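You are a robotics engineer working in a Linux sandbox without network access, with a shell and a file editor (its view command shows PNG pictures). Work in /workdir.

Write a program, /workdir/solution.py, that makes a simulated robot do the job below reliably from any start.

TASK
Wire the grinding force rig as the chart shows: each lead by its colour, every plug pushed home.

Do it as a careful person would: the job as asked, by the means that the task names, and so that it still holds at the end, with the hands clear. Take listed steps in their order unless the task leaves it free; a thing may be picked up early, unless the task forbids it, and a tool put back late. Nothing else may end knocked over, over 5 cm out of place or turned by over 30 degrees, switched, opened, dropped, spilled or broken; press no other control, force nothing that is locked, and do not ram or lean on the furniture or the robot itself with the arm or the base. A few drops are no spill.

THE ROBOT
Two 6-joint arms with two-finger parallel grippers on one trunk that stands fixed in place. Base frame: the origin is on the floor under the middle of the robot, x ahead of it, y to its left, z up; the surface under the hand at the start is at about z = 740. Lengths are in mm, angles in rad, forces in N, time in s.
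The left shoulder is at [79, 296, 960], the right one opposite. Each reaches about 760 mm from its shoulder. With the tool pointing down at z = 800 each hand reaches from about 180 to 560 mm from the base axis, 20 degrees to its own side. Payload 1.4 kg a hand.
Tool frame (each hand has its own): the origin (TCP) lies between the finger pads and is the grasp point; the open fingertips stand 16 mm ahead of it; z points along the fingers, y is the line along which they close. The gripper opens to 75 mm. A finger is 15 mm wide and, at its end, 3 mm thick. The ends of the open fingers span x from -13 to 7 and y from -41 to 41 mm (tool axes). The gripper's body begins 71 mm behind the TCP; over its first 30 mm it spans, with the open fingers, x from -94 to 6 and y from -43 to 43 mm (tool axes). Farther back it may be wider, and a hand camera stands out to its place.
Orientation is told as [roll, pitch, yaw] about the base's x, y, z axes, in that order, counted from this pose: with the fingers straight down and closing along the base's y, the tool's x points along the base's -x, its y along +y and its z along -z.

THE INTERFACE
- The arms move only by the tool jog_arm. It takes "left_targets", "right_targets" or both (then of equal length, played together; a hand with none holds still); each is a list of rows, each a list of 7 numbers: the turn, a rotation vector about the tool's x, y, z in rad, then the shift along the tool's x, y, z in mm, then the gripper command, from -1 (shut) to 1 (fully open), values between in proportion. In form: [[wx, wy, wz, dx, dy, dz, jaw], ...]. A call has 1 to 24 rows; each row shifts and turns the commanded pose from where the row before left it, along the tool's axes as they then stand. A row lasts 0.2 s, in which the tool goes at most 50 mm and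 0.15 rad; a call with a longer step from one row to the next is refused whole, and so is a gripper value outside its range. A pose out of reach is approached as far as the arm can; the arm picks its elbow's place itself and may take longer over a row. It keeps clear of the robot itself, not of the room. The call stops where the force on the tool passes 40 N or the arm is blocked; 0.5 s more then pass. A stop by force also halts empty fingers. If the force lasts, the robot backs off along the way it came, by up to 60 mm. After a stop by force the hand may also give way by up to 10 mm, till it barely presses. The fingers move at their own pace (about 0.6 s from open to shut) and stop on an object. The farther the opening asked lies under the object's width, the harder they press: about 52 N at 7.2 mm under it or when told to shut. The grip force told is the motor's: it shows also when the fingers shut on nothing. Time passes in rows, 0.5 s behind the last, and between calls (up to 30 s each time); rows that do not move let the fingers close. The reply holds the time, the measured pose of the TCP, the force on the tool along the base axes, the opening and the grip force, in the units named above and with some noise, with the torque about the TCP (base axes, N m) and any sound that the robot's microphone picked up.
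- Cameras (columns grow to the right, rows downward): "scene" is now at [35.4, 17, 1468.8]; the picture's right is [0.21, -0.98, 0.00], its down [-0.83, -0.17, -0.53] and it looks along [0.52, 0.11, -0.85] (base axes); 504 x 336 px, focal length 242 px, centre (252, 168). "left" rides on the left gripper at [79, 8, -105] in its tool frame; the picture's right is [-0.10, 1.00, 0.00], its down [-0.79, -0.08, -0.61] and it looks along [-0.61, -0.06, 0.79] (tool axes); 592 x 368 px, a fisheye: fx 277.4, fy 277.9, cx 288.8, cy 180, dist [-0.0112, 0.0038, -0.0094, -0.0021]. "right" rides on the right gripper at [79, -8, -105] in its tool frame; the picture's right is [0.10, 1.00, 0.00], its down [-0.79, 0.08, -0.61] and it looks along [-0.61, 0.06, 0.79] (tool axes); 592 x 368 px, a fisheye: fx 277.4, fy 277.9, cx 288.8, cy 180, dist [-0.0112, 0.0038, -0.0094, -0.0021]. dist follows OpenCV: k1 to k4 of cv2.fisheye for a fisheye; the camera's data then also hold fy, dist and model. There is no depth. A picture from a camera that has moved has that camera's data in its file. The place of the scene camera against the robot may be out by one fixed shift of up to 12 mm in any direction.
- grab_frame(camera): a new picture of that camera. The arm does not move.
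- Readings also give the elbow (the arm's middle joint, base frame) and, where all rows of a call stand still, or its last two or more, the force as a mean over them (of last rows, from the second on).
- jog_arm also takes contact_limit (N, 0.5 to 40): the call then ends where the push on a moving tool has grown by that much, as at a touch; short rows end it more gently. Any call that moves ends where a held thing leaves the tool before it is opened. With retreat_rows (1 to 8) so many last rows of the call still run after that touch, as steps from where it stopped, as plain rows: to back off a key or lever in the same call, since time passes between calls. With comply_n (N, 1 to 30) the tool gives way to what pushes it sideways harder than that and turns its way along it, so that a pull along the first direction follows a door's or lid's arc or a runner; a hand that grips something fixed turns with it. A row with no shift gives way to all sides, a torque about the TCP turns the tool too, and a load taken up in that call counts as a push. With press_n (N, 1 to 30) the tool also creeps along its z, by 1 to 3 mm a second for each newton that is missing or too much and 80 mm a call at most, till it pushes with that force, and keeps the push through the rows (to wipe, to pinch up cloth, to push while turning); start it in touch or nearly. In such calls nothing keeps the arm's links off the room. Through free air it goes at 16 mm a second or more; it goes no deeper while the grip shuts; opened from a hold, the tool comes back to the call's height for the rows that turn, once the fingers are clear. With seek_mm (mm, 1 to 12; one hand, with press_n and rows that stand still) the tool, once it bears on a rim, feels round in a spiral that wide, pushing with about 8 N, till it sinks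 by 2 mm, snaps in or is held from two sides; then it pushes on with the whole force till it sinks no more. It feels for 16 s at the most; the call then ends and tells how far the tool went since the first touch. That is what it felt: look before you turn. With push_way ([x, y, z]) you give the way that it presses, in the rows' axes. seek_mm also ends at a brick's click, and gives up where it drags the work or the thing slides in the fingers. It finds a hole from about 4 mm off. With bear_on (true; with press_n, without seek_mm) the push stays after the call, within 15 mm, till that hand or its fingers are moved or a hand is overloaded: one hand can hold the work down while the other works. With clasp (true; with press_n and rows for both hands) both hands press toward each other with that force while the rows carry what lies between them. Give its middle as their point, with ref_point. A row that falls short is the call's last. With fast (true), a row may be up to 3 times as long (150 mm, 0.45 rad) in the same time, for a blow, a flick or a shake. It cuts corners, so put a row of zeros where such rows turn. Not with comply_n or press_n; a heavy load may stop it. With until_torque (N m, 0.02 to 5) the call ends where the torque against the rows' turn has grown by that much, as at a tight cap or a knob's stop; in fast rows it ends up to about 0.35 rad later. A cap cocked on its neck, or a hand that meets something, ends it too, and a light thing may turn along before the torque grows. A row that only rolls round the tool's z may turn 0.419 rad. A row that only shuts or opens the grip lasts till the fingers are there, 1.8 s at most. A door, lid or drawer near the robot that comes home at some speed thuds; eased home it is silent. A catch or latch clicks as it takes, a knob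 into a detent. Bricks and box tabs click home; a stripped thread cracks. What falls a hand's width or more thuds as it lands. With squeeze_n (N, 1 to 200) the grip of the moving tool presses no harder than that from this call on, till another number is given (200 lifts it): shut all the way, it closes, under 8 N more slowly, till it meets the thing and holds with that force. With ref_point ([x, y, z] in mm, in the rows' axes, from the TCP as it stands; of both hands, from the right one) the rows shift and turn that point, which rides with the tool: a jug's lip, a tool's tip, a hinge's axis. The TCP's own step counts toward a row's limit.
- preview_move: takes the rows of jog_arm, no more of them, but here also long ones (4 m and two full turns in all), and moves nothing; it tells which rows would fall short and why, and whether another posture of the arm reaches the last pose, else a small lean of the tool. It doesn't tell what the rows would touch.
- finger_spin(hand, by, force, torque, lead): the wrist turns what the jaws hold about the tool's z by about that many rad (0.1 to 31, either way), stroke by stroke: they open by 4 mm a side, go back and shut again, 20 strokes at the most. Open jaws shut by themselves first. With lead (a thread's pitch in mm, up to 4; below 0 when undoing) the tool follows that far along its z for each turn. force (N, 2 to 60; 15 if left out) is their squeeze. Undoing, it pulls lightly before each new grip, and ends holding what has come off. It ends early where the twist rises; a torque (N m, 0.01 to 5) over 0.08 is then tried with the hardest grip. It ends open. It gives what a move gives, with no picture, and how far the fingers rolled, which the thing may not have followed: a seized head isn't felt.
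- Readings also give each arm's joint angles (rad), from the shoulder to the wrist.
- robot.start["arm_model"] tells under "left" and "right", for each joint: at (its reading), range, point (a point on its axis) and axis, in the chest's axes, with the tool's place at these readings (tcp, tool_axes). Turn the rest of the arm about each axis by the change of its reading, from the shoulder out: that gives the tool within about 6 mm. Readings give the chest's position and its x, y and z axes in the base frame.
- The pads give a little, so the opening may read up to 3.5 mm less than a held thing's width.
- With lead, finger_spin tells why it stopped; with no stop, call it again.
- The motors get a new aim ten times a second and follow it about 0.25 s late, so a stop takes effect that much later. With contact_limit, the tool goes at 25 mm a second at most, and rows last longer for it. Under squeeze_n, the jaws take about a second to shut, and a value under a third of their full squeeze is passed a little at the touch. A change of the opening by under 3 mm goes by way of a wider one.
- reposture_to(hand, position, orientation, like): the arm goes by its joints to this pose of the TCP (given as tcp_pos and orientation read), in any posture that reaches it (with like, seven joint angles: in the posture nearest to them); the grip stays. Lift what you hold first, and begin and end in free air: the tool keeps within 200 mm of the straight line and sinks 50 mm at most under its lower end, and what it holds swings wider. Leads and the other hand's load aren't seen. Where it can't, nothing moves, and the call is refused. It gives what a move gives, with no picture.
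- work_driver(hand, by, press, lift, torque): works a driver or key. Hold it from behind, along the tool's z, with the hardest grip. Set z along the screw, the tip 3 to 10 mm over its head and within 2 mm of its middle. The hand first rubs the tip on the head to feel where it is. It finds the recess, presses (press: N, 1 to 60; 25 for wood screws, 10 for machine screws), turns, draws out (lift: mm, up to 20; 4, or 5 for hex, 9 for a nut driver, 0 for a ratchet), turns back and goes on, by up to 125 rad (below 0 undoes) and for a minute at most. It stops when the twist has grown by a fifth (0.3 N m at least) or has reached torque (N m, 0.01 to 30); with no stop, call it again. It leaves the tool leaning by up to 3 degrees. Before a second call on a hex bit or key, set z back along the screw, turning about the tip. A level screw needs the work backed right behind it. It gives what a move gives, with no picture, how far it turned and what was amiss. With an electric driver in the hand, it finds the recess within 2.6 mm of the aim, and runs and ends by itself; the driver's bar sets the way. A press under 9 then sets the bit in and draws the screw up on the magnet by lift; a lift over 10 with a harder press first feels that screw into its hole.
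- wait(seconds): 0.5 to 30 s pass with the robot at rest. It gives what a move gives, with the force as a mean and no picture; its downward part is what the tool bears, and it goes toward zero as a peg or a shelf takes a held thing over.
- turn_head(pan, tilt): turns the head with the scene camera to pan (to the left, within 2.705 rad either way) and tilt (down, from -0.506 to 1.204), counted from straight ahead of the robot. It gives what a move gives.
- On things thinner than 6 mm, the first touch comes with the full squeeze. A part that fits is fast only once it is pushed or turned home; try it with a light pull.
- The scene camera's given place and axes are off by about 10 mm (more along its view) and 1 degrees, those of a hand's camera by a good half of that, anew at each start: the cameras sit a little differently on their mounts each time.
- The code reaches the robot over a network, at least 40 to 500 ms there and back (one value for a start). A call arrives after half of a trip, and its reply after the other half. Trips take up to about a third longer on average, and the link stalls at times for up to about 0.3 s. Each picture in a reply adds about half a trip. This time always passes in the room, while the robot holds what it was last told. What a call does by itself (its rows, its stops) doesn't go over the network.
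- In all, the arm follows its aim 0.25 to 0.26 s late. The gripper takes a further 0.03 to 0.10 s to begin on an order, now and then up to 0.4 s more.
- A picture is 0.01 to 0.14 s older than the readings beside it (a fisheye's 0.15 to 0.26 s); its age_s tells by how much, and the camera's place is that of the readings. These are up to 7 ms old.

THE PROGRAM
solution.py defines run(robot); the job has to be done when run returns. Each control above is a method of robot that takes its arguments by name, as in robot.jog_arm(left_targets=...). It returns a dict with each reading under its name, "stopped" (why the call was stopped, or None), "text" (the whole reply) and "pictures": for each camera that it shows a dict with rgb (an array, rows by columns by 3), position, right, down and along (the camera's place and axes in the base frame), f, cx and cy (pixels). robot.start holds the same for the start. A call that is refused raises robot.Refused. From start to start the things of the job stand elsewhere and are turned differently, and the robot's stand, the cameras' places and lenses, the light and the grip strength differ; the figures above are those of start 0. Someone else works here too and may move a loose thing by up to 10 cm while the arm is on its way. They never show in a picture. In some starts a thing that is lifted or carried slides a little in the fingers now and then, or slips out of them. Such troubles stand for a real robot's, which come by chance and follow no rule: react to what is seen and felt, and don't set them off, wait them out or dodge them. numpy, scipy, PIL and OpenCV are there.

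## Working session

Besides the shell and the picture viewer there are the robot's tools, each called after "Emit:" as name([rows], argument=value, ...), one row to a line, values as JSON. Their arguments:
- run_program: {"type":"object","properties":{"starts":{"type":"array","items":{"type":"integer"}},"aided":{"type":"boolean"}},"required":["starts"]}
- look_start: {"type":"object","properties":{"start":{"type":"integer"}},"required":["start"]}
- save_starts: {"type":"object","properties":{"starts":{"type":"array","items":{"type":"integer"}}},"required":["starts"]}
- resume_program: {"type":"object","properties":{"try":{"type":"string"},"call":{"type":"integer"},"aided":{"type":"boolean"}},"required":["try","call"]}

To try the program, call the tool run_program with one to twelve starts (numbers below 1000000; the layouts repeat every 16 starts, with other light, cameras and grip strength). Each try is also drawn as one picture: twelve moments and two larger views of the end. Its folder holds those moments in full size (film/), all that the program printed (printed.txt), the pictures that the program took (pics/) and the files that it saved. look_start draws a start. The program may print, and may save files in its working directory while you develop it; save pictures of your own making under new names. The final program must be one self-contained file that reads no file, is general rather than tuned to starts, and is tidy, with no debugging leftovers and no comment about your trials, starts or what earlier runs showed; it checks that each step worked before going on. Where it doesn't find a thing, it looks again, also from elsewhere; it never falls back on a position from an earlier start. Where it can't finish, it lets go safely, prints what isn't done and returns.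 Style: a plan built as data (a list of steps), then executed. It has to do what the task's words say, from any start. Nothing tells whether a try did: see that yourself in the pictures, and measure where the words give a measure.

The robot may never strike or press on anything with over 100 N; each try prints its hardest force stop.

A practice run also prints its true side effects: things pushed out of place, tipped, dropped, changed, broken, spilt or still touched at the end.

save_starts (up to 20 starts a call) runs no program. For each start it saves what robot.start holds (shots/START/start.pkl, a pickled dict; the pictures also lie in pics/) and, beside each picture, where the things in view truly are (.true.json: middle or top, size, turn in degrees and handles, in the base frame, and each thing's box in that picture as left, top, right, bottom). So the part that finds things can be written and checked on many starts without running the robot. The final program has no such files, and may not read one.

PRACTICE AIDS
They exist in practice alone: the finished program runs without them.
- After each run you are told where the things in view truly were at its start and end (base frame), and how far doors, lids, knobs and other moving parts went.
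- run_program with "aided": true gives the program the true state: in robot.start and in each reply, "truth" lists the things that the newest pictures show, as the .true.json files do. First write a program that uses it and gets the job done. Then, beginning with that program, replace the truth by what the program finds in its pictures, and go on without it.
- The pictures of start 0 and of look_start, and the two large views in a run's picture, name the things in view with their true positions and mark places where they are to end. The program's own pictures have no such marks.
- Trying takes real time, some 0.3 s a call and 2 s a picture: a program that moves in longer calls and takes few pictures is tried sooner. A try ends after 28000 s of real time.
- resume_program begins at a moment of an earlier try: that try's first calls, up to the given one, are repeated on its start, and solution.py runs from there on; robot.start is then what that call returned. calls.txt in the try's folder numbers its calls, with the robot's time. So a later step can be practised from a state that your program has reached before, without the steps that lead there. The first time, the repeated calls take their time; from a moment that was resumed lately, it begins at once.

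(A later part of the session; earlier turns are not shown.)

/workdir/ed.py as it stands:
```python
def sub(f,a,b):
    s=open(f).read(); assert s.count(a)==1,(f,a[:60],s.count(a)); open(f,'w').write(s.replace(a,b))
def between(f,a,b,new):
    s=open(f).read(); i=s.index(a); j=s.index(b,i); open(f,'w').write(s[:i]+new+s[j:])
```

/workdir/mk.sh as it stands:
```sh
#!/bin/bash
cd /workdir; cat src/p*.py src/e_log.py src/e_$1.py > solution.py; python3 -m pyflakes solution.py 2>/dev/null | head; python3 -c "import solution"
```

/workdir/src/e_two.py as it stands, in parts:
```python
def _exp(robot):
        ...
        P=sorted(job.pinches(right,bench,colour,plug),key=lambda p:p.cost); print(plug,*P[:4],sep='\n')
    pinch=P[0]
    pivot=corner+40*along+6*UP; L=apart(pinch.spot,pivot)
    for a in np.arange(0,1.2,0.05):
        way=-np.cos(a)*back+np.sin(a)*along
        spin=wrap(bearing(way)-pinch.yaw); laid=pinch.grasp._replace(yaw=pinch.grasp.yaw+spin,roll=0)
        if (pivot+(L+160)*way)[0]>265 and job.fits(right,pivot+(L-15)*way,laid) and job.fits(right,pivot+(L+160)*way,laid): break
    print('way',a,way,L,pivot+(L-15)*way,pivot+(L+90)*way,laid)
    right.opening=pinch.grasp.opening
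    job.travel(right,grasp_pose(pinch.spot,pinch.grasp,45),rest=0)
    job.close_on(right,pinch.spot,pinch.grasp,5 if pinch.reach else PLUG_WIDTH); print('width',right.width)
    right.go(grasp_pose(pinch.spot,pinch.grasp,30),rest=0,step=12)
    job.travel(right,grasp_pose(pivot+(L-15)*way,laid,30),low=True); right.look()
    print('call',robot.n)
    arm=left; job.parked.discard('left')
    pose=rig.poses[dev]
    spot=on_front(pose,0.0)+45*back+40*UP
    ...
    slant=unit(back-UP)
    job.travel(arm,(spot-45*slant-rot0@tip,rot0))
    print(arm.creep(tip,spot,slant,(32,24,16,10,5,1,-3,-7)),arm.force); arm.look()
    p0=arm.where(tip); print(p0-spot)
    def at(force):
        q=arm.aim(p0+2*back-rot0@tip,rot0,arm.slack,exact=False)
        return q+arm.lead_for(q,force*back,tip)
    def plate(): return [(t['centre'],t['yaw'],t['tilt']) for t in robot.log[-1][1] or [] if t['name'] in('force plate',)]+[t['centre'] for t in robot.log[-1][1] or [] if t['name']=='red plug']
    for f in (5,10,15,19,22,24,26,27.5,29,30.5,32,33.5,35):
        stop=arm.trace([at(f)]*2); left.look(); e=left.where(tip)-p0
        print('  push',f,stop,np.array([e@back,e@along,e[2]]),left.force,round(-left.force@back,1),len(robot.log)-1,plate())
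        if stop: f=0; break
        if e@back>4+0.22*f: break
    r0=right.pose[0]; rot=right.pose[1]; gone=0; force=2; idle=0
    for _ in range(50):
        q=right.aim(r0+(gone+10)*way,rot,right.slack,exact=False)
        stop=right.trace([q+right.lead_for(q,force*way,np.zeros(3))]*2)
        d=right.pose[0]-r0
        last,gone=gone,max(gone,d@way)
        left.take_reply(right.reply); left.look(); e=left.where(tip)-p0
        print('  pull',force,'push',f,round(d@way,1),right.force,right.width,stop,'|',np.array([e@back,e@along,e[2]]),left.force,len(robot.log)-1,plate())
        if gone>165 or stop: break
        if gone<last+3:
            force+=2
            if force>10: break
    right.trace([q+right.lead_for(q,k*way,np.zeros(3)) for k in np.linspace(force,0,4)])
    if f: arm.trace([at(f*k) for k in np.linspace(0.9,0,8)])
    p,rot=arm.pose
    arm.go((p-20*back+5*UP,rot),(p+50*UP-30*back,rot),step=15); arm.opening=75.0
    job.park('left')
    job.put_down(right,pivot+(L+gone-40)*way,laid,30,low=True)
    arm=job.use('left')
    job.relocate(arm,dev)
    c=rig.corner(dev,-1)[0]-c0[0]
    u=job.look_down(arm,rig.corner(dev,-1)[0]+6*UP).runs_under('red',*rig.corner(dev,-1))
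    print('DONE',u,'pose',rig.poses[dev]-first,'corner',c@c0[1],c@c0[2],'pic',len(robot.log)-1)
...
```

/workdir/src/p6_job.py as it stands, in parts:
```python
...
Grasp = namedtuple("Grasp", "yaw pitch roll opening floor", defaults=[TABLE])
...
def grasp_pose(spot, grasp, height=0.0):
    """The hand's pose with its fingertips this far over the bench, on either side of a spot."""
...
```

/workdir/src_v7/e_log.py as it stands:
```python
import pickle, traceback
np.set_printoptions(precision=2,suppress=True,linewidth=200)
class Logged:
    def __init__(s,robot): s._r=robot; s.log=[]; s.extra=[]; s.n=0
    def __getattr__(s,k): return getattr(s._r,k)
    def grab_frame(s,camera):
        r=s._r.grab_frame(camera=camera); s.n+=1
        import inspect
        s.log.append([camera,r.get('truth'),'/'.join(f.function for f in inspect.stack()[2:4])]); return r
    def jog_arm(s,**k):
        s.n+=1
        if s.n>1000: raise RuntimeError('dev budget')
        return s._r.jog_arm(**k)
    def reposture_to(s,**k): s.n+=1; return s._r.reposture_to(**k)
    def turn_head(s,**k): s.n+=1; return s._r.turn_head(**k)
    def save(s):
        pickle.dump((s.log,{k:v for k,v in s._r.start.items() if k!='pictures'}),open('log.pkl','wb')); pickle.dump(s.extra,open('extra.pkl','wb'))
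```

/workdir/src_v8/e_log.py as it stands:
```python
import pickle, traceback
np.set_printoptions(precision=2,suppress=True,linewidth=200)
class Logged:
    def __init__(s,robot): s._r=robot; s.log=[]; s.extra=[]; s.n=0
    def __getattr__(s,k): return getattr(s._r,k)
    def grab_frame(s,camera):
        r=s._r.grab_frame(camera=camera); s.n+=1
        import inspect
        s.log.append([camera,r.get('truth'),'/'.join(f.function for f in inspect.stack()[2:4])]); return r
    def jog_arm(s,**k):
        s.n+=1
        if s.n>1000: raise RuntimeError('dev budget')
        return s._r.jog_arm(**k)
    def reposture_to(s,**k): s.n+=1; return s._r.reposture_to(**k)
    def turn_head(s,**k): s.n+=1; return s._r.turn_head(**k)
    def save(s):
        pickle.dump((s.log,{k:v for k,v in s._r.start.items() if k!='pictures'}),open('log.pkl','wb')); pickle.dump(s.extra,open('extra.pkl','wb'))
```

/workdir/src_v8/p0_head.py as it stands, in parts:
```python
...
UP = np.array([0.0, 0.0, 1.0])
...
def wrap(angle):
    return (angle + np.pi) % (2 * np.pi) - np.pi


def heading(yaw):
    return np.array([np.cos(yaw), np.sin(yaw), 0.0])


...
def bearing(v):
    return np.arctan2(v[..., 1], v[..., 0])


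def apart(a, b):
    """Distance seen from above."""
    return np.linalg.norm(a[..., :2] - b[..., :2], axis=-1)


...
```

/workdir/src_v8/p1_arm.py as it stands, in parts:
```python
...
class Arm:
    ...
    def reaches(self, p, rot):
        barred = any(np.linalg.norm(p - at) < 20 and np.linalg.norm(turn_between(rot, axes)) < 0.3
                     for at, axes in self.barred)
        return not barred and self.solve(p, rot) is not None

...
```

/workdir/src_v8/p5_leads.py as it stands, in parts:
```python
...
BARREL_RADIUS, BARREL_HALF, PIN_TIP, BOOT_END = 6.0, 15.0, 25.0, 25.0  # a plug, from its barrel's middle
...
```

```bash
cd /workdir && cat src/p5_leads.py; cat t_two.py; cat dev.py
```

```text
# ---------------------------------------------------------------- finding leads

BARREL_RADIUS, BARREL_HALF, PIN_TIP, BOOT_END = 6.0, 15.0, 25.0, 25.0  # a plug, from its barrel's middle
LYING_Z = TABLE + BARREL_RADIUS
PITCH = 0.65  # swung this far forward, the fingers bring a plug home without meeting the panel
SHORTEST_LEAD, LONGEST_LEAD = 280.0, 410.0
NEAREST_EDGE, FARTHEST_EDGE = 200.0, 260.0  # where the bench may begin
FAINT, PLAIN = 0.42, 0.58  # scores of a plug that is just made out, and of one beyond doubt
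YAWS = np.linspace(-np.pi, np.pi, 48, endpoint=False)
AHEAD = np.array([heading(yaw) for yaw in YAWS])

Plug = namedtuple("Plug", "centre yaw score covered", defaults=[False])


def colour_share(rgb, colour):
    """From 0 to 1: how much of each pixel has this strong colour, whatever the light on it."""
    red, green, blue = np.moveaxis(rgb, -1, 0)
    excess, full = {
        "red": (red - np.maximum(1.5 * green - 0.5 * blue, blue), 0.62),
        "green": (green - np.maximum(red, blue), 0.42),
        "blue": (blue - np.maximum(red, green), 0.42),
        "yellow": (np.minimum(red, 1.3 * green) - blue - np.maximum(green - red, 0), 0.62),
    }[colour]
    return np.clip(excess / (rgb.max(-1) + 12) / full, 0, 1)


def cylinder(centre, axis, radius, start, end):
    """Points on both rims of a cylinder."""
    side = unit(np.cross(axis, UP + [0.01, 0, 0]))
    angles = np.linspace(0, 2 * np.pi, 20, endpoint=False)[:, None]
    rim = centre + radius * (np.cos(angles) * side + np.sin(angles) * np.cross(side, axis))
    return np.vstack([rim + start * axis, rim + end * axis])


class Bench:
    """A hand camera's picture laid flat on the bench, as a map of each lead's colour."""

    def __init__(self, view, rig, middle, reach, step=1.0):
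        self.view, self.step = view, step
        self.corner = np.array([middle[0] - reach, middle[1] - reach, LYING_Z])
        steps = np.arange(0, 2 * reach, step)
        points = plane_grid(self.corner, heading(0), heading(np.pi / 2), steps, steps)
        covered = cv2.dilate(np.maximum(rig.hidden(view), view.fingers()), np.ones((7, 7)))
        self.seen = view.shows(points) & (view.sample(points, covered) < 0.5)
        self.rgb = view.sample(points)
        self.maps = {colour: colour_share(self.rgb, colour) * self.seen for colour in CHART if colour != "white"}
        self.maps["white"] = self.white_share() * (points[..., 0] > self.front_edge() + 6)
        self.hanging = {colour: rig.socket(socket) for socket, colour in rig.plugged.items()}
        self.covers = {colour: self.cover(colour) for colour in CHART}

    def front_edge(self):
        """The x of the bench's front edge: the last long, sharp line across the picture near the robot."""
        xs, ys = np.arange(NEAREST_EDGE, FARTHEST_EDGE), np.arange(-200, 200, 4)
        points = plane_grid(self.view.place * [0, 1, 0] + TABLE * UP, heading(0), rightward(0), xs, ys)
        light, shown = np.log(self.view.sample(points).mean(-1) + 15), self.view.shows(points)
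        shown = shown[:, 4:] & shown[:, :-4]
        sharp = (abs(light[:, 4:] - light[:, :-4]) > 0.12) & shown
        return xs[2:-2][sharp.sum(0) > np.maximum(0.6 * shown.sum(0), 12)].max(initial=NEAREST_EDGE)

    def white_share(self):
        """White is what is narrow and much lighter than the bench on both sides of it."""
        grey = self.rgb.min(-1) + 6
        plain = (self.seen & (grey > 0.6 * self.rgb.max(-1))).astype(np.float32)
        light, weight = (cv2.GaussianBlur(image, (0, 0), 12 / self.step) for image in (grey * plain, plain))
        bench = np.where(plain > 0, grey, light / (weight + 1e-6))
        bench = cv2.resize(bench, None, fx=0.5, fy=0.5, interpolation=cv2.INTER_AREA).clip(0, 255).astype(np.uint8)
        disc = cv2.getStructuringElement(cv2.MORPH_ELLIPSE, (int(13 / self.step) | 1,) * 2)
        opened = cv2.morphologyEx(bench, cv2.MORPH_OPEN, disc)
        bench = np.maximum(cv2.medianBlur(bench, int(22 / self.step) | 1), opened)
        excess = (grey / np.maximum(cv2.resize(bench, grey.shape[::-1]), 25) - 1) * plain
        top = cv2.dilate(cv2.GaussianBlur(excess, (0, 0), 1.0 / self.step), np.ones((int(7 / self.step) | 1,) * 2))
        return np.clip((excess / np.maximum(top, 0.4) - 0.25) / 0.5, 0, 1)

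    def cover(self, colour):
        """Mask of where a lead may be. A plugged one hangs in the air, nearer to the camera than the map has it."""
        _, labels, stats, _ = cv2.connectedComponentsWithStats((self.maps[colour] > 0.5).astype(np.uint8))
        large = stats[:, cv2.CC_STAT_AREA] * self.step ** 2 > (110 if colour == "white" else 20)
        mask = (large[labels] & (labels > 0)).astype(np.uint8)
        heights = np.arange(0, 38 if colour in self.hanging else 1, 3)
        nadir, scales = self.cells(self.view.place), 1 - heights / (self.view.place[2] - LYING_Z)
        return np.max([cv2.warpAffine(mask, np.c_[k * np.eye(2), (1 - k) * nadir], mask.shape) for k in scales], 0)

    def others(self, colour, among=CHART):
        return np.max([self.covers[other] * (other != colour and other in among) for other in CHART], 0)

    def cells(self, points):
        return (points[..., :2] - self.corner[:2]) / self.step

    def at(self, image, points, outside=0):
        """Values of a map at a two-dimensional array of points."""
        columns, rows = np.moveaxis(self.cells(points).astype(np.float32), -1, 0)
        return cv2.remap(np.asarray(image, np.float32), columns, rows, cv2.INTER_LINEAR, borderValue=outside)

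    def silhouette(self, centre, yaw):
        """Outlines, in cells, of the barrel and the boot of a plug that lies there."""
        place = self.view.place
        for shape in ((BARREL_RADIUS, -BARREL_HALF, BARREL_HALF), (3.5, -BOOT_END, -BARREL_HALF)):
            rays = cylinder(centre, heading(yaw), *shape) - place
            yield self.cells(place + rays * (LYING_Z - place[2]) / rays[:, 2:])

    def fit_plug(self, colour, centre, yaw):
        """The plug whose outline fits best near this guess; its score tells how well."""
        half = int(56 / self.step)
        corner = np.round(self.cells(centre)).astype(int) - half
        shape = (2 * half + 1,) * 2
        columns, rows = np.meshgrid(*(np.arange(shape[0], dtype=np.float32) + np.float32(c) for c in corner))
        share, seen = (cv2.remap(image.astype(np.float32), columns, rows, cv2.INTER_NEAREST)
                       for image in (self.maps[colour], self.seen))
        gain = share - 0.1 - 0.4 * seen

        def mask(x):
            barrel, boot = self.silhouette(centre + [x[0], x[1], 0], yaw + x[2] / 20)
            return np.maximum(outline(barrel, corner, shape), outline(boot, corner, shape))

        x = minimize(lambda x: -(mask(x) * gain).sum(), np.zeros(3), method="Nelder-Mead",
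                     options={"initial_simplex": np.vstack([np.zeros(3), 3 * np.eye(3)]), "xatol": 0.1, "fatol": 1e9}).x
        inside = mask(x)
        rim = cv2.dilate(inside, np.ones((int(6 / self.step) * 2 + 1,) * 2)) - inside
        score = (inside * share).sum() / (inside.sum() + 1) - (rim * (share + 0.5 - 0.5 * seen)).sum() / (rim.sum() + 1)
        return Plug(centre + [x[0], x[1], 0], wrap(yaw + x[2] / 20), score)

    def clutter(self, colour, spot, yaw, opening, radius, ahead):
        """Area (mm2) of other cables at a part of a lead, where the fingers would catch them."""
        along, across = np.arange(-16, ahead + 1.0), np.arange(-opening / 2 - 4, opening / 2 + 4.1)
        points = plane_grid(spot, rightward(yaw), heading(yaw), across, along)
        own = self.at(self.maps[colour], points) * (abs(across) > radius + 5.5)
        return (np.maximum(self.at(self.others(colour), points), own) > 0.5).sum()

    def room(self, taken):
        """Map of the distance to a mask."""
        return np.minimum(cv2.distanceTransform((taken == 0).astype(np.uint8), cv2.DIST_L2, 3), 1000) * self.step

    def headroom(self, colour, spots):
        """For each of a row of spots, how far aside of it the nearest other lead hangs."""
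        return self.at(self.room(self.others(colour, self.hanging)), spots[None], 1000)[0]

    def runs_under(self, colour, corner, along, back):
        """Whether a lead meets both sides of a device's corner, in line with a way under it and not round it."""
        steps = np.arange(134.0)[:, None]
        lines = np.array([steps * along, steps * back, (along + back) * (14 - steps / 3)]) - 14 * (along + back)
        at_front, at_side, round_it = self.at(self.maps[colour], corner + lines) > 0.5
        if round_it.any() or not at_front.any() or not at_side.any():
            return False
        u, v = np.median(steps[at_front]), np.median(steps[at_side])
        return u * v - 14 * (u + v) > 8 * np.hypot(u, v)

    def beyond(self, colour, spot, reach):
        """Mask of a lead but for its part within reach of a spot."""
        (rows, columns), (column, row) = np.indices(self.seen.shape), self.cells(spot)
        return (self.maps[colour] > 0.5) & (np.hypot(columns - column, rows - row) * self.step > reach)

    def peaks(self, colour, blur, spacing):
        """Spots where a colour lies thickest, the thickest first."""
        thick = cv2.GaussianBlur(self.maps[colour].astype(np.float32), (0, 0), blur / self.step)
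        cells = np.argwhere((thick > 0.42) & (thick == cv2.dilate(thick, np.ones((int(spacing / self.step),) * 2))))
        return [self.corner + np.array([column, row, 0]) * self.step
                for row, column in sorted(cells, key=lambda cell: -thick[tuple(cell)])]

    def round_about(self, colour, spot, forward, sideways):
        """Mean of a colour over a pattern of points, for each of the pattern's turns about a spot."""
        spokes = [AHEAD * f + np.cross(AHEAD, UP) * s for f in forward for s in sideways]
        return self.at(self.maps[colour], spot + np.stack(spokes, 1)).mean(1)

    def cable(self, colour, spot, yaw):
        """A cable's course from a spot on, followed in steps of 6 mm and across short gaps."""
        course, lost = [spot], 0
        while lost < 6 and len(course) < 75:
            fits = self.round_about(colour, course[-1], (4, 8, 12), (-1.5, 0, 1.5)) - 0.25 * wrap(YAWS - yaw) ** 2
            yaw = YAWS[fits.argmax()]
            course.append(course[-1] + 6 * heading(yaw))
            lost = 0 if fits.max() > 0.3 else lost + 1
        return np.array(course[:len(course) - lost])

    def tail(self, colour, plug):
        """The cable's course from a plug on."""
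        return self.cable(colour, plug.centre - BOOT_END * heading(plug.yaw), plug.yaw + np.pi)

    def courses(self, colour):
        """The stretches of a lead's cable that are in view."""
        found = []
        for spot in self.peaks(colour, 2.0, 20)[:20]:
            if spot[0] > NEAREST_EDGE and all(apart(course, spot).min() > 10 for course in found):
                yaw = YAWS[self.round_about(colour, spot, (-12, -6, 6, 12), (-1, 1)).argmax()]
                found.append(np.vstack([self.cable(colour, spot, yaw + np.pi)[:0:-1], self.cable(colour, spot, yaw)]))
        return [course for course in found if len(course) > 10]

    def plug_at(self, colour, spot):
        """The plug that a thick spot would be; it scores less where the colour runs on ahead, or no cable behind."""
        fits = (self.round_about(colour, spot, (-12, -6, 6, 12), (-3, 3))
                + self.round_about(colour, spot, (-25, -30, -35, -40), (-1, 1))
                - self.round_about(colour, spot, (32, 37, 42), (-1, 1))
                - self.round_about(colour, spot, (-8, 0, 8), (-12, 12)))
        plug = self.fit_plug(colour, spot, YAWS[fits.argmax()])
        ahead, across = heading(plug.yaw), rightward(plug.yaw)
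        onward = self.round_about(colour, plug.centre + BARREL_HALF * ahead, (15, 19, 23), (0,))
        top = plane_grid(plug.centre, across, ahead, np.arange(-4, 5), np.arange(-20, 12))
        tail = self.tail(colour, plug)
        bare = len(tail) < 6 and self.shows(tail[-1], 12)
        score = plug.score - 0.2 * onward[abs(wrap(YAWS - plug.yaw)) < 1].max() - 0.15 * bare
        return plug._replace(score=score, covered=self.at(self.others(colour), top).mean() > 0.06)

    def plugs(self, colour):
        """The loose plugs of a colour, the clearest first."""
        found = []
        for spot in self.peaks(colour, 5.5, 25)[:6]:
            plug = self.plug_at(colour, spot)
            clear = plug.score > (PLAIN if self.behind_own_end(colour, plug) else FAINT)
            if clear and plug.centre[0] > NEAREST_EDGE and all(apart(plug.centre, old.centre) > 14 for old in found):
                found.append(plug)
        return sorted(found, key=lambda plug: -plug.score)

    def behind_own_end(self, colour, plug):
        """Whether the lead's plugged end, which looks thick from near by, stands in the line of sight."""
        if colour not in self.hanging:
            return False
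        point, yaw = self.hanging[colour]
        end = point - np.arange(0, 81, 10)[:, None] * heading(yaw) - self.view.place
        return np.linalg.norm(np.cross(end, unit(plug.centre - self.view.place)), axis=1).min() < 25

    def shows(self, spot, reach=30):
        steps = np.linspace(-reach, reach, 7)
        return self.at(self.seen, plane_grid(spot, heading(0), rightward(0), steps, steps)).mean() > 0.95


class Hold(namedtuple("Hold", "centre pitch")):
    """A plug in the fingers: its barrel's middle in the tool frame, and the hand's pitch at which it is level."""

    @property
    def axis(self):
        return attitude(0, self.pitch)[0]

    @property
    def tip(self):
        return self.centre + PIN_TIP * self.axis

    def pose(self, tip, yaw, roll=0.0, nod=0.0):
        rot = attitude(yaw, self.pitch + nod, roll)
        return tip - rot @ self.tip, rot

    def as_seen(self, view):
        """The hold that this picture shows: from the top of the barrel's front rim and from its rear rim."""
        place, axes = view.arm.camera_mount(view.arm.errors)
        upward, shifts = attitude(0, self.pitch)[2], np.arange(-7, 7.01, 0.25)

        def edge(along, radius, angles):
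            spokes = np.cos(angles)[:, None] * upward + np.sin(angles)[:, None] * [0, 1, 0]
            centres = self.centre + along * self.axis + shifts[:, None, None] * upward - place
            inner, outer = (np.log(view.sample(view.place + (centres + r * spokes) @ axes @ view.axes.T) + 15)
                            for r in (radius - 0.8, radius + 0.8))
            contrast = np.linalg.norm(2 * (inner - outer) - (inner - outer).mean(-1, keepdims=True), axis=-1)
            return np.sort(contrast, 1)[:, :len(angles) * 2 // 3].mean(1) - 0.003 * shifts ** 2

        top, beside_cable = np.linspace(-0.85, 0.85, 13), np.pi + np.outer([-1, 1], np.linspace(0.3, 1.1, 8)).ravel()
        pitches = self.pitch - np.arctan2(shifts[:, None] - shifts, 2 * BARREL_HALF)
        scores = (edge(BARREL_HALF, BARREL_RADIUS, top)[:, None]
                  + edge(-BARREL_HALF, BARREL_RADIUS + 1, top) + edge(-BARREL_HALF, BARREL_RADIUS + 1, beside_cable)
                  - 20 * (pitches - PITCH) ** 2 - 11 * (pitches - self.pitch) ** 2)
        front, rear = np.unravel_index(scores.argmax(), scores.shape)
        print('   hold', shifts[front], shifts[rear], round(scores.max(), 2)) #D
        if scores.max() < 0.45:
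            raise Trouble("the plug does not sit in the fingers")
        return Hold(self.centre + (shifts[front] + shifts[rear]) / 2 * upward, pitches[front, rear])


def seated(view, point, yaw, colour):
    """Whether this picture shows a plug of this colour in the socket at that point."""
    barrel = view.sample(plane_grid(point, rightward(yaw), -heading(yaw), np.arange(-8, 9), np.arange(8, 28, 2)))
    if colour == "white":
        share = (barrel.min(-1) > 0.75 * barrel.max(-1)) & (barrel.min(-1) > 0.8 * np.median(view.rgb))
    else:
        share = colour_share(barrel, colour) > 0.4
    ring = ring_near(view, point, yaw, 4) #D
    print('   seated', colour, round(share.mean(), 2), round(view.ring_score, 2)) #D
    return share.mean() > 0.25 and ring_near(view, point, yaw, 4) is None
from dev import *
st=pickle.load(open('/workdir/shots/4/start.pkl','rb'))
rb=Fake(); rb.start=st; rb.n=0; rb.log=[]; rb.extra=[]; rb.out=sys.stdout; job=Job(rb); R=job.arms['right']; L=job.arms['left']; rig=job.rig
rig.poses={'force plate':np.array([559.93,355.83,0.58]),'amplifier':np.array([526.45,121.88,-0.01])}
corner,along,back=rig.corner('force plate',-1)
q=np.array([-0.,0.67,2.09,-0.83,2.08,0.26]); print(L.chain.forward(q)[3].round(), L.chain.forward(q)[0].round())
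pivot=corner+40*along+6*UP
for a in (-0.4,-0.3,-0.2,-0.1,0,0.1):
    way=-np.cos(a)*back+np.sin(a)*along
    for l in (250,280,310):
        s=pivot+l*way; ok=[]
        for pitch in (0.65,0.8,0.95,1.1):
            for yaw in (0.6,0.9,1.2,1.5):
                q=R.solve(*grasp_pose(s,Grasp(yaw,pitch,0,26),30))
                if q is not None: ok.append((pitch,yaw,round(float(q[2]),2)))
        print(a,l,s[:2].round(),ok)
import sys,glob,json,pickle,os,re,time
sys.path.insert(0,'/workdir')
os.environ['OMP_NUM_THREADS']='1';os.environ['OPENBLAS_NUM_THREADS']='1'
import numpy as np,cv2
np.set_printoptions(precision=2,suppress=True,linewidth=200)
for _f in sorted(glob.glob('/workdir/src/p*.py')): exec(compile(open(_f).read(),_f,'exec'))
def loadpic(f):
    p=json.load(open(f[:-4]+'.json')); p['rgb']=cv2.imread(f)[:,:,::-1].copy()
    for k in('position','right','down','along'): p[k]=np.array(p[k])
    return p
class Fake: pass
def load(run):
    """arms and all views of a run"""
    d=f'/workdir/runs/{run}'
    log,st=pickle.load(open(d+'/log.pkl','rb'))
    st=dict(st); st['pictures']={c:loadpic(f'{d}/pics/000_{c}.png') for c in('left','right','scene')}
    rb=Fake(); rb.start=st; arms={s:Arm(rb,s) for s in('left','right')}
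    fs=[f for f in sorted(glob.glob(d+'/pics/*.png'),key=lambda f:int(os.path.basename(f).split('_')[0])) if not os.path.basename(f).startswith('000_')]
    views=[]
    for f,l in zip(fs,log):
        p=loadpic(f); c=l[0]
        if c=='scene': v=View(p)
        else:
            a=arms[c]; rot=camera_axes(p)@a.mount[1].T
            a.pass_through(a.chain.inverse(p['position']-rot@a.mount[0],rot,a.chain.home)[0]); v=View(p,a,a.q,a.slack)
        v.tag=l[2]; v.truth=l[1]; v.file=f; v.cam=c; views.append(v)
    return arms,views
def sheet(ims,cols,name='a',sc=1):
    H=max(i.shape[0] for i in ims);W=max(i.shape[1] for i in ims);o=[]
    for i in ims:
        i=np.clip(i,0,255).astype(np.uint8)
        if i.ndim==2: i=np.dstack([i]*3)
        t=np.zeros((H,W,3),np.uint8); t[:i.shape[0],:i.shape[1]]=i; o.append(t)
    while len(o)%cols: o.append(o[0]*0)
    m=np.vstack([np.hstack(o[i:i+cols]) for i in range(0,len(o),cols)])
    if sc!=1: m=cv2.resize(m,None,fx=sc,fy=sc,interpolation=cv2.INTER_AREA if sc<1 else cv2.INTER_CUBIC)
    cv2.imwrite(f'/workdir/v/{name}.png',m[:,:,::-1])
def up(v): return np.ascontiguousarray((v.rgb[::-1,::-1] if v.arm else v.rgb).clip(0,255)).astype(np.uint8)
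def txt(im,s,xy=(2,12),c=(255,255,0),sz=.4): cv2.putText(im,str(s),(int(xy[0]),int(xy[1])),0,sz,c,1,cv2.LINE_AA); return im

def recal(run):
    """arms calibrated offline from the survey views of a run"""
    arms,V=load(run); ex=[e for e in pickle.load(open(f'/workdir/runs/{run}/extra.pkl','rb')) if e[0] in arms]; rig=Rig(); rig.poses={k:v.copy() for k,v in ex[-1][2].items()}
    for side,_,P in ex:
        a=arms[side]; vs=[v for v in V if v.cam==side and 'look_from' in v.tag]
        for _ in range(2):
            S=[x for v in vs for x in rig.sightings(v) if x.device in rig.poses]
            m=rig.calibrate(a,S,find_fingertips(vs),sorted({x.device for x in S}))
    for v in V: v.update()
    return arms,V,rig
def truth(s):
    T={}
    for f in glob.glob(f'/workdir/shots/{s%16}/pics/*.true.json'):
        for t in json.load(open(f))['things']: T[(t['name'],tuple(t['centre']))]=t
    return list(T.values())
def replay(run,side,survey):
    """a Job with one arm calibrated on these survey pictures of a tidy run; returns job and a picture loader"""
    d=f'/workdir/runs/{run}'
    st=pickle.load(open('/workdir/shots/0/start.pkl','rb'))
    s=int(run.split('start')[1])
    if os.path.exists(f'/workdir/shots/{s}/start.pkl'): st=pickle.load(open(f'/workdir/shots/{s}/start.pkl','rb'))
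    rb=Fake(); rb.start=st; rb.n=0; rb.log=[]; rb.extra=[]; rb.out=sys.stdout; job=Job(rb); arm=job.arms[side]; rig=job.rig
    def pic(n):
        p=loadpic(f'{d}/pics/{n:03d}_{side}.png'); rot=camera_axes(p)@arm.mount[1].T
        arm.pass_through(arm.chain.inverse(p['position']-rot@arm.mount[0],rot,arm.chain.home)[0]); return View(p,arm,arm.q,arm.slack)
    views=[pic(n) for n in survey]
    for v in views:
        for x in rig.sightings(v):
            if x.device not in rig.poses: rig.place_roughly(x)
    for _ in range(2):
        S=[x for v in views for x in rig.sightings(v) if x.device in rig.poses]
        m=rig.calibrate(arm,S,find_fingertips(views),sorted({x.device for x in S}))
    return job,pic
```

```bash
cd /workdir && cat src/p4_rig.py; ls runs | tail -20; cat runs/069_start4/trace.txt | grep -v "   lag" | cut -c1-260 | tail -50
```

```text
# ---------------------------------------------------------------- the rig

Sighting = namedtuple("Sighting", "view device offsets pixels")


def on_front(pose, offsets):
    """Points at socket height on the front of a device whose front's middle is at pose = (x, y, yaw)."""
    return np.array([pose[0], pose[1], SOCKET_Z]) + np.multiply.outer(offsets, rightward(pose[2]))


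def off_sight(seen, pose, higher=0.0):
    """How far the sockets of a device in this pose lie off the lines along which they were seen."""
    return np.cross(on_front(pose, seen.offsets) + higher * UP - seen.view.place, seen.view.rays(seen.pixels))


def box_corners(pose, left, right, near, far, low, high):
    return np.array([[pose[0], pose[1], TABLE] + u * rightward(pose[2]) + v * heading(pose[2]) + w * UP
                     for u in (left, right) for v in (near, far) for w in (low, high)])


def hand_points(opening):
    """Points on the edges of the fingers, the gripper's body, the wrist and the camera, in the tool frame."""
    half = opening / 2
    sections = [(z, front, 5.5, half + thick) for z, front, thick in FINGER]
    sections += [(-60, -80, 5.5, max(half + 32, 46)), (-71, -94, 6, 46), (-101, -94, 6, 46), (-170, -80, -10, 35)]
    table = np.array(sections)[::-1]
    points = []
    for z in np.r_[np.linspace(16, -101, 17), -135, -170]:
        front, rear, side = (np.interp(z, table[:, 0], table[:, k]) for k in (1, 2, 3))
        points += [[x, y, z] for x in np.linspace(front, rear, 5) for y in (-side, 0, side)]
    points += [[x, y, z] for x in (64, 96) for y in (-24, 0, 24) for z in (-125, -90)]
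    return np.array(points)


class Rig:
    """Where the devices stand and what is plugged in; their sockets also calibrate the arms."""

    def __init__(self):
        self.poses = {}
        self.plugged = {}

    def socket(self, socket):
        device, label = socket
        return on_front(self.poses[device], RIG[device].sockets[label]), self.poses[device][2]

    def corner(self, device, end):
        """A device's left (-1) or right (1) front corner on the bench, and the ways along its front and its side."""
        pose = self.poses[device]
        corner = on_front(pose, end * RIG[device].width / 2) * [1, 1, 0] + TABLE * UP
        return corner, -end * rightward(pose[2]), heading(pose[2])

    def sightings(self, view):
        """The rings of this view, sorted to their sockets."""
        rings, found = find_rings(view), []
        for device, box in RIG.items():
            free = np.array([u for label, u in box.sockets.items() if (device, label) not in self.plugged], float)
            pixels = np.array([ring.pixel for ring in rings if ring.device == device])
            if not len(free) or not len(pixels):
                continue
            spots = view.on_plane(pixels, SOCKET_Z * UP, UP)
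            order = np.argsort(-spots[:, 1])
            gaps = np.linalg.norm(np.diff(spots[order], axis=0), axis=1)
            if len(pixels) == len(free) and (abs(gaps / np.diff(free) - 1) < 0.25).all():
                found.append(Sighting(view, device, free, pixels[order]))
            elif device in self.poses:
                expected = on_front(self.poses[device], free)
                spots = view.on_plane(pixels, expected[0], heading(self.poses[device][2]))
                misses = np.linalg.norm(expected[:, None] - spots, axis=2)
                near = misses.min(1) < 12
                if near.any():
                    found.append(Sighting(view, device, free[near], pixels[misses.argmin(1)[near]]))
        return found

    def place_roughly(self, seen):
        spots = seen.view.on_plane(seen.pixels, SOCKET_Z * UP, UP)
        yaw = self.poses[seen.device][2] if seen.device in self.poses else 0.0
        if len(spots) > 1:
            yaw = np.arctan2(*(spots[-1] - spots[0])[:2] * [1, -1])
        middle = spots.mean(0) - seen.offsets.mean() * rightward(yaw)
        self.poses[seen.device] = np.array([middle[0], middle[1], yaw])

    def calibrate(self, arm, sightings, tips, devices):
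        """Fit the arm's errors and the devices' poses to all sightings; return each one's misfit in pixels."""
        joints, slack = np.array([[seen.view.q, seen.view.slack] for seen in sightings]).transpose(1, 0, 2)
        which = np.concatenate([[k] * len(seen.offsets) for k, seen in enumerate(sightings)])
        pixels = np.vstack([seen.pixels for seen in sightings])
        lens, count = sightings[0].view.lens, len(ERROR_USUAL)
        start = np.array([self.poses[device] for device in devices])

        def unpack(x):
            poses = start + x[count:].reshape(-1, 3) * [50, 50, 0.5]
            return ERROR_USUAL + x[:count] * ERROR_SPREAD, dict(zip(devices, poses))

        def misfit(errors, poses):
            places, axes = arm.camera_pose(joints, slack, errors)
            points = np.vstack([on_front(poses[seen.device], seen.offsets) for seen in sightings])
            return lens(np.einsum("ni,nij->nj", points - places[which], axes[which])) - pixels

        def residuals(x, outlier):
            errors, poses = unpack(x)
            rings = misfit(errors, poses).ravel()
            place, axes = arm.camera_mount(errors)
            fingers = [lens((point - place) @ axes) - pixel for point, pixel in tips]
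            return np.r_[rings / 0.3 / (1 + (rings / outlier) ** 2) ** 0.33, np.ravel(fingers) / 0.3, x]

        x = np.r_[(arm.errors - ERROR_USUAL) / ERROR_SPREAD, np.zeros(start.size)]
        for outlier in (5.0, 0.8):
            x = least_squares(residuals, x, args=(outlier,), max_nfev=25, ftol=1e-4).x
        arm.errors, poses = unpack(x)
        self.poses.update(poses)
        for seen in sightings:
            seen.view.update()
        off = np.linalg.norm(misfit(arm.errors, poses), axis=1)
        return np.array([np.median(off[which == k]) for k in range(len(sightings))])

    def face(self, sightings):
        """Turn a device about its one free socket till its front looks the same in all these sightings of it."""
        device, offset = sightings[0].device, sightings[0].offsets[0]
        box, ring = RIG[device], on_front(self.poses[device], offset)
        across, up = np.arange(4 - box.width / 2, box.width / 2 - 4) - offset, np.arange(-36, 26)
        images = [(np.log(seen.view.rgb.mean(-1) + 15), cv2.dilate(seen.view.fingers(), np.ones((9, 9))))
                  for seen in sightings]

        def likeness(yaw):
            fronts = []
            for (view, _, _, pixels), (grey, fingers) in zip(sightings, images):
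                points = plane_grid(view.on_plane(pixels[0], ring, heading(yaw)), rightward(yaw), UP, across, up)
                front = view.sample(points, grey)
                detail = np.clip(cv2.GaussianBlur(front, (0, 0), 1) - cv2.GaussianBlur(front, (0, 0), 3), -0.15, 0.15)
                fronts.append(unit((detail * (view.shows(points) & (view.sample(points, fingers) < 0.5))).ravel()))
            return sum(a @ b for a, b in combinations(fronts, 2))

        yaw = max(np.linspace(-0.9, 0.9, 73), key=likeness)
        self.poses[device] = np.r_[(ring - offset * rightward(yaw))[:2], yaw]

    def misplaced(self, seen):
        """How far these rings are from where their device is thought to stand."""
        return np.linalg.norm(off_sight(seen, self.poses[seen.device]), axis=1).max()

    def follow(self, sightings, spread=(2.0, 2.0, 0.02)):
        """Bring a device's pose up to date from new sightings of it."""
        before = self.poses[sightings[0].device]

        def residuals(x):
            off = np.vstack([off_sight(seen, x[:3], x[3]) for seen in sightings])
            return np.r_[off.ravel() / 0.3, (x[:3] - before) / spread, x[3] / 0.9]

        self.poses[sightings[0].device] = least_squares(residuals, np.r_[before, 0]).x[:3]

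    def solids(self):
        """Everything to keep clear of, as (pose, left, right, near, far, low, high)."""
        solids = [(pose, -RIG[name].width / 2, RIG[name].width / 2, 0, RIG[name].depth, 0, RIG[name].height)
                  for name, pose in self.poses.items()]
        if "heat probe" in self.poses:
            solids.append((self.poses["heat probe"], -45, 45, 30, 60, 70, 127))
        for device, label in self.plugged:
            offset = RIG[device].sockets[label]
            solids.append((self.poses[device], offset - 7, offset + 7, -45, 0, 32, 47))
        return solids

    def distance(self, points):
        """How far each point is from the nearest solid or the space under it; below zero inside."""
        nearest = np.full(points.shape[:-1], 1000.0)
        for pose, left, right, near, far, _, high in self.solids():
            local = points - [pose[0], pose[1], TABLE]
            u, v = local @ rightward(pose[2]), local @ heading(pose[2])
            out = np.stack([np.maximum(left - u, u - right), np.maximum(near - v, v - far), local[..., 2] - high], -1)
            nearest = np.minimum(nearest, np.linalg.norm(np.maximum(out, 0), axis=-1) + np.minimum(out.max(-1), 0))
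        return nearest

    def hidden(self, view):
        """Mask of the pixels that the solids cover."""
        mask = np.zeros(view.rgb.shape[:2], np.float32)
        shares = np.linspace(0, 1, 5)[:, None, None, None]
        for solid in self.solids():
            corners = box_corners(*solid)
            points = (corners * shares + corners[:, None] * (1 - shares)).reshape(-1, 3)
            points = points[unit(points - view.place) @ view.axes[:, 2] > 0.2]
            if len(points) > 2:
                fill_hull(mask, view.pixels(points))
        return mask

063_start86
063_start93
064_start135
064_start136
064_start137
064_start138
064_start139
064_start140
064_start141
064_start142
064_start143
064_start144
064_start145
064_start146
065_start4
066_start4
067_start4
068_start4
069_start4
070_start4
right 10 24 [0.2  0.63 0.75 1.76] {'force plate': array([559.99, 355.67,   0.58]), 'amplifier': array([523.94, 123.53,  -0.01]), 'heat probe': array([ 552.71, -251.07,   -0.  ]), 'logger': array([512.43, -85.26,   0.04])}
Plug(centre=array([480.42, 135.36, 746.  ]), yaw=np.float64(-1.7589259487124098), score=np.float32(0.69913685), covered=np.False_)
Pinch(cost=np.float64(23.5), spot=array([480.42, 135.36, 746.  ]), yaw=np.float64(-1.7589259487124098), reach=0.0, grasp=Grasp(yaw=np.float64(1.3826667048773835), pitch=0.65, roll=-0.15, opening=26, floor=740.0))
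Pinch(cost=np.float64(46.25), spot=array([485.09, 183.91, 746.  ]), yaw=np.float64(-1.5707963267948966), reach=49.0, grasp=Grasp(yaw=np.float64(1.5707963267948966), pitch=0.65, roll=-0.3, opening=28, floor=740.0))
Pinch(cost=np.float64(59.75), spot=array([485.09, 195.91, 746.  ]), yaw=np.float64(-1.5707963267948966), reach=61.0, grasp=Grasp(yaw=np.float64(1.5707963267948966), pitch=0.65, roll=-0.45, opening=28, floor=740.0))
Pinch(cost=np.float64(62.75), spot=array([485.09, 207.91, 746.  ]), yaw=np.float64(-1.5707963267948966), reach=73.0, grasp=Grasp(yaw=np.float64(1.5707963267948966), pitch=0.65, roll=-0.45, opening=28, floor=740.0))
way 0.30000000000000004 [-0.64 -0.77  0.  ] 263.89474037709834 [375.98 202.39 746.  ] [308.68 121.8  746.  ] Grasp(yaw=np.float64(0.8750077180713793), pitch=0.65, roll=0, opening=26, floor=740.0)
   down 0 0 1.3 -2 [-2.7 -1.2  2.6] [-0.22 -3.76 -8.05] 1.0
   down 0 0 1.2 -2 [ 0.4 -0.1  4. ] [ -5.66  -6.31 -12.26] 1.0
width 11.9
call 57
1.2 0 [-0.01  0.67  2.09 -0.83  2.08  0.27]
limits [[-2.58 -1.54  0.74 -1.54  0.03 -2.06]
 [ 3.02  2.06  2.86  1.54  3.11  2.06]] lead [-0.07 -0.08 -0.12 -0.43  0.09  0.  ]
(np.float64(4.575244604311986), np.float64(2.77470257526238)) [-9.4 -4.8  5. ]
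[ 3.36 -0.99 -1.15]
  pull 2 push 0 7.8 [ 1.9  2.8 -0.7] 11.9 None | [0.28 0.19 0.27] [-7.  -1.8  3.5] 22 [([607.0, 389.0, 790.0], -56.0, 1), [372.0, 190.0, 758.0]]
  pull 2 push 0 8.5 [ 2.9  3.7 -1.3] 11.9 None | [0.57 0.32 0.27] [-7.6 -3.6  4.7] 23 [([607.0, 389.0, 790.0], -56.0, 1), [372.0, 189.0, 762.0]]
  pull 5 push 0 12.7 [ 2.6  4.3 -1.1] 11.9 None | [0.55 0.46 0.36] [-7.9 -3.7  5.4] 24 [([607.0, 389.0, 790.0], -56.0, 1), [371.0, 186.0, 760.0]]
  pull 5 push 0 12.9 [ 5.1  7.  -1.7] 11.9 None | [0.54 0.8  0.34] [-7.3 -2.2  4.2] 25 [([607.0, 389.0, 790.0], -56.0, 1), [371.0, 186.0, 763.0]]
  pull 8 push 0 16.0 [ 7.4  8.3 -1.5] 11.9 None | [0.49 0.86 0.35] [-6.1 -4.   4.2] 26 [([607.0, 389.0, 790.0], -56.0, 1), [370.0, 185.0, 761.0]]
  pull 8 push 0 16.7 [ 7.4  8.4 -2.9] 11.9 None | [0.47 1.   0.44] [-7.7 -3.   4.4] 27 [([607.0, 389.0, 790.0], -56.0, 1), [370.0, 184.0, 762.0]]
  pull 8 push 5 16.9 [ 7.5  9.7 -1.5] 11.9 None | [1.03 1.14 1.89] [-6.3 -2.9  0. ] 28 [([607.0, 389.0, 790.0], -56.0, 1), [370.0, 184.0, 762.0]]
  pull 8 push 10 17.7 [ 7.   8.4 -0.8] 11.9 None | [1.83 0.44 2.44] [-7.7 -4.7 -0.4] 29 [([607.0, 389.0, 790.0], -56.0, 1), [369.0, 183.0, 762.0]]
  pull 8 push 15 21.2 [ 6.   8.3 -2.4] 11.9 None | [ 3.2  -0.51  3.54] [-12.4  -7.8  -1.7] 30 [([607.0, 389.0, 791.0], -56.0, 1), [366.0, 181.0, 760.0]]
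  pull 8 push 15 21.9 [ 7.2  9.4 -1.2] 11.9 None | [ 3.29 -0.45  3.48] [-13.1  -7.2  -0.1] 31 [([607.0, 389.0, 791.0], -56.0, 1), [365.0, 182.0, 762.0]]
  pull 8 push 17 23.1 [ 6.9  8.7 -1.3] 11.9 None | [ 3.77 -0.4   3.9 ] [-16.4  -9.5   1. ] 32 [([607.0, 389.0, 791.0], -56.0, 1), [363.0, 181.0, 762.0]]
  pull 8 push 19 23.5 [ 6.5  8.3 -1.9] 11.9 None | [ 4.16 -0.5   4.44] [-16.8 -10.    0.9] 33 [([607.0, 389.0, 791.0], -56.0, 1), [363.0, 181.0, 762.0]]
  pull 8 push 21 25.7 [ 5.8  7.9 -2.2] 11.9 None | [ 4.72 -0.94  4.57] [-18.1 -11.6   0.7] 34 [([607.0, 389.0, 791.0], -56.0, 1), [362.0, 179.0, 762.0]]
  pull 8 push 23 27.1 [ 5.8  8.3 -0.9] 11.9 None | [ 5.1  -1.01  5.14] [-18.6 -12.   -0.2] 35 [([607.0, 389.0, 791.0], -56.0, 1), [360.0, 179.0, 762.0]]
  pull 8 push 25 29.9 [ 6.4  7.7 -1.5] 11.9 None | [ 5.64 -1.2   5.43] [-20.5 -12.3   0.1] 36 [([608.0, 389.0, 791.0], -56.0, 1), [358.0, 176.0, 762.0]]
  pull 8 push 27 40.6 [ 4.9  5.9 -0.6] 11.9 None | [ 5.97 -1.41  5.95] [-22.2 -12.9  -0.7] 37 [([608.0, 389.0, 791.0], -56.0, 1), [352.0, 167.0, 756.0]]
  pull 8 push 27 59.8 [ 5.1  5.4 -1.3] 11.9 None | [ 6.05 -1.51  6.01] [-22.6 -13.5  -1. ] 38 [([608.0, 389.0, 791.0], -56.0, 1), [340.0, 151.0, 750.0]]
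  pull 8 push 27 86.2 [3.2 3.6 1.5] 11.9 None | [ 5.96 -1.46  5.84] [-22.8 -13.7   0.4] 39 [([608.0, 389.0, 791.0], -56.0, 1), [323.0, 129.0, 748.0]]
  pull 8 push 27 95.0 [ 4.9  7.4 -1.3] 11.9 None | [ 5.92 -1.4   5.93] [-23.1 -14.    1.3] 40 [([608.0, 389.0, 791.0], -56.0, 1), [530.0, 468.0, 748.0], [317.0, 125.0, 760.0]]
  pull 8 push 27 98.4 [ 6.   8.  -0.8] 11.9 None | [ 5.92 -1.4   5.93] [-23.7 -13.    1.1] 41 [([608.0, 389.0, 791.0], -56.0, 1), [521.0, 463.0, 748.0], [315.0, 123.0, 762.0]]
  pull 8 push 27 98.9 [ 5.6  8.8 -2.3] 11.5 None | [ 5.93 -1.5   5.96] [-22.7 -13.6   0.4] 42 [([608.0, 389.0, 791.0], -56.0, 1), [521.0, 463.0, 748.0], [315.0, 123.0, 764.0]]
  pull 9 push 27 99.7 [ 7.   7.5 -0.9] 11.5 None | [ 5.83 -1.47  5.99] [-24.5 -15.    0.5] 43 [([608.0, 389.0, 790.0], -56.0, 1), [521.0, 462.0, 749.0], [314.0, 123.0, 765.0]]
  pull 10 push 27 100.4 [ 7.8 10.1 -2.2] 11.5 None | [ 5.94 -1.19  5.96] [-23.2 -14.5   0.5] 44 [([608.0, 389.0, 790.0], -56.0, 1), [520.0, 462.0, 749.0], [313.0, 123.0, 765.0]]
  pull 11 push 27 101.5 [ 7.5  8.9 -1.5] 11.5 None | [ 5.94 -1.19  5.96] [-24.1 -13.8  -0.1] 45 [([608.0, 389.0, 790.0], -55.0, 1), [520.0, 462.0, 749.0], [313.0, 122.0, 764.0]]
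  pull 12 push 27 103.0 [ 9.9 11.3 -1.1] 11.5 None | [ 5.95 -1.41  6.13] [-22.9 -12.9  -0.1] 46 [([608.0, 389.0, 791.0], -55.0, 1), [520.0, 462.0, 748.0], [312.0, 121.0, 764.0]]
  pull 12 push 27 103.8 [ 9.2  9.9 -1.3] 11.5 None | [ 6.   -1.38  6.09] [-22.6 -13.1   0. ] 47 [([608.0, 389.0, 791.0], -55.0, 1), [519.0, 461.0, 748.0], [311.0, 121.0, 765.0]]
  pull 12 push 27 104.1 [ 9.  10.2 -1.3] 11.5 None | [ 6.   -1.38  6.09] [-21.8 -14.1   0.8] 48 [([608.0, 389.0, 791.0], -55.0, 1), [519.0, 461.0, 748.0], [311.0, 120.0, 765.0]]
  pull 12 push 27 104.6 [ 9.8 11.  -2.6] 11.5 None | [ 6.   -1.38  6.09] [-24.  -14.7   0. ] 49 [([608.0, 389.0, 791.0], -55.0, 1), [518.0, 461.0, 748.0], [311.0, 120.0, 765.0]]
  pull 12 push 27 104.8 [ 8.2 10.2 -0.6] 11.5 None | [ 6.   -1.38  6.09] [-22.3 -13.5  -0.3] 50 [([608.0, 389.0, 791.0], -55.0, 1), [518.0, 460.0, 748.0], [311.0, 120.0, 765.0]]
  pull 12 push 27 105.0 [ 8.7 10.8 -1.5] 11.5 None | [ 6.09 -1.32  6.11] [-23.1 -14.7   0.3] 51 [([608.0, 389.0, 791.0], -55.0, 1), [518.0, 460.0, 747.0], [311.0, 120.0, 765.0]]
  pull 12 push 27 105.5 [ 8.2 11.7 -2.4] 11.5 None | [ 6.09 -1.32  6.11] [-21.  -13.4  -0.4] 52 [([608.0, 389.0, 791.0], -55.0, 1), [518.0, 460.0, 747.0], [311.0, 119.0, 766.0]]
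   relocate force plate
   moved [1.48 1.6  0.02]
DONE False pose [1.48 1.6  0.02] corner -0.5253277719943641 0.41722924429019814 pic 56
```

```bash
cd /workdir && sed -n 400,450p src/p6_job.py; cat ed.py; python3 - <<'E'
from dev import *
fs=sorted(glob.glob('/workdir/runs/069_start4/pics/*.png'))
print(len(fs)); print([os.path.basename(f) for f in fs[-45:]])
E
```

```text
            # The hand's own shadow can hide a plug, so a second look from above is believed.
            if self.misses[colour] == 1:
                raise Trouble(f"the {colour} plug is not seen where it was")
            along = aside = turned = 0.0
        spot = plug.centre + 0.15 * along * heading(plug.yaw) + aside * rightward(plug.yaw)
        grasp = grasp._replace(yaw=plug.yaw + turned / 2)
        self.close_on(arm, spot, grasp, PLUG_WIDTH)
        p, rot = arm.pose
        level = unit(rot.T @ heading(grasp.yaw) * [1, 0, 1])
        centre = spot + ((p + rot @ FINGERTIP)[2] + 0.5 - TABLE) * UP * (grasp.roll == 0)
        hold = Hold(rot.T @ (centre - p) * [1, 0, 1], np.arctan2(level[2], -level[0]))
        self.check_grip(arm, colour)
        arm.go(grasp_pose(spot, grasp, 40), step=10)
        self.check_grip(arm, colour)
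        self.robot.extra.append(('hold', len(self.robot.log), colour, tuple(hold), arm.width)) #D
        return hold.as_seen(arm.look())

    def check_grip(self, arm, colour):
        if abs(arm.width - PLUG_WIDTH) > 1.5:
            raise Trouble(f"the fingers do not hold the {colour} plug's barrel (opening {arm.width} mm)")

    def pinches(self, arm, bench, colour, plug):
        """The ways to pinch a lead's end, by its barrel or its cable; best near the plug but past hanging leads."""
        course = bench.tail(colour, plug)[:int(min(self.lengths[colour] - 130, 190) / 6)]
        crossed = bench.headroom(colour, course) < 3
        parts = [(0, plug.centre, plug.yaw, (26, 22), 7, 24)] if plug.score > 0 else []
        parts += [(k, course[k], bearing(course[k - 2] - course[k + 2]), (28, 22, 16), 3, 14)
                  for k in range(4, len(course) - 2, 2)]
        for k, spot, yaw, openings, *size in parts:
            reach = BOOT_END + 6 * k if k else 0.0
            cost, opening = min((3 * bench.clutter(colour, spot, yaw, opening, *size) + 2 * (openings[0] - opening),
                                 opening) for opening in openings)
            cost += reach / 4 + 60 * crossed[k:].any() + 30 * sum(apart(spot, old) < 15 for old, _ in self.gripped[-4:])
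            for about in (0, np.pi):
                for room, roll, pitch in product((10, 5), (0, 0.15, -0.15, 0.3, -0.3, 0.45, -0.45), (0.0, 0.35, 0.65)):
                    grasp = Grasp(wrap(yaw + about), pitch, roll, opening)
                    if abs(grasp.yaw) < 2.9 and self.fits(arm, spot, grasp, room):
                        yield Pinch(cost + 70 * abs(roll) + 6 * (10 - room) + 20 * pitch, spot, yaw, reach, grasp)
                        break

    def places(self, bench, colour, plug, pinch):
        """Where the plug might be laid free, with the pinch's new spot and its turn; the best first."""
        anchor, steps = self.anchor(colour), np.arange(-210, 211, 15.0)
        targets = plane_grid(plug.centre, heading(0), rightward(0), steps, steps)
        room = bench.room(bench.others(colour) | ~bench.seen)
        own_room = bench.room(bench.beyond(colour, plug.centre, pinch.reach + 60))
        stretches = (room, np.linspace(-max(pinch.reach, 45), 20, 8)), (own_room, (-15, 20))
        distance, options = self.rig.distance(targets), []
        far_enough = min(40 * self.shifts[colour], 140)  # a lead that keeps springing back is drawn ever farther
        for spin in np.linspace(-2.0, 2.0, 11):
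            yaw = pinch.yaw + spin
def sub(f,a,b):
    s=open(f).read(); assert s.count(a)==1,(f,a[:60],s.count(a)); open(f,'w').write(s.replace(a,b))
def between(f,a,b,new):
    s=open(f).read(); i=s.index(a); j=s.index(b,i); open(f,'w').write(s[:i]+new+s[j:])
60
['035_right.png', '038_right.png', '040_right.png', '043_right.png', '045_right.png', '048_right.png', '050_right.png', '053_right.png', '071_right.png', '083_left.png', '085_left.png', '087_left.png', '089_left.png', '092_left.png', '094_left.png', '096_left.png', '099_left.png', '103_left.png', '106_left.png', '108_left.png', '112_left.png', '115_left.png', '118_left.png', '122_left.png', '125_left.png', '128_left.png', '130_left.png', '133_left.png', '135_left.png', '137_left.png', '139_left.png', '141_left.png', '143_left.png', '146_left.png', '148_left.png', '150_left.png', '152_left.png', '154_left.png', '156_left.png', '158_left.png', '161_left.png', '174_left.png', '176_left.png', '178_left.png', '181_left.png']
```

```bash
cd /workdir && python3 - <<'E'
from ed import *
f='src/e_two.py'
between(f,"    pivot=corner+40*along","    right.opening=pinch.grasp.opening",'''    pivot=corner+40*along+6*UP
    arm_len=BOOT_END if pinch.reach==0 else 0.0
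    toward=1 if abs(wrap(pinch.grasp.yaw-pinch.yaw))>1.5 else -1
    L=apart(pinch.spot,pivot)-arm_len
    def opts():
        for a in np.arange(-0.35,0.3,0.05):
            way=-np.cos(a)*back+np.sin(a)*along
            for askew,pitch in product((0,0.3,0.6,0.9,1.1),(0.65,0.8,0.95)):
                yaw=wrap(bearing(-toward*way)+askew)
                laid=Grasp(yaw,pitch,0,26)
                off=-toward*arm_len*heading(yaw)
                if all(right.reaches(*grasp_pose(pivot+(L+l)*way+off,laid,30)) for l in (-15,25,65)): yield a,way,laid,off
    a,way,laid,off=next(opts()); pivot=pivot+off
    print('way',a,way,L,pivot+(L-15)*way,pivot+(L+65)*way,laid)
''')
sub(f,"for f in (5,10,15,19,22,24,26,27.5,29,30.5,32,33.5,35):","for f in (5,10,15,19,22,24,26,27.5):")
sub(f,"if gone>165 or stop: break","if gone>68 or stop: break")
sub(f,"pivot+(L+gone-40)*way,laid,30","pivot+(L+gone-40)*way,laid._replace(pitch=0.65) if right.reaches(*grasp_pose(pivot+(L+gone-40)*way,laid._replace(pitch=0.65))) else laid,30")
E
./mk.sh two
```

```text
(no output)
```

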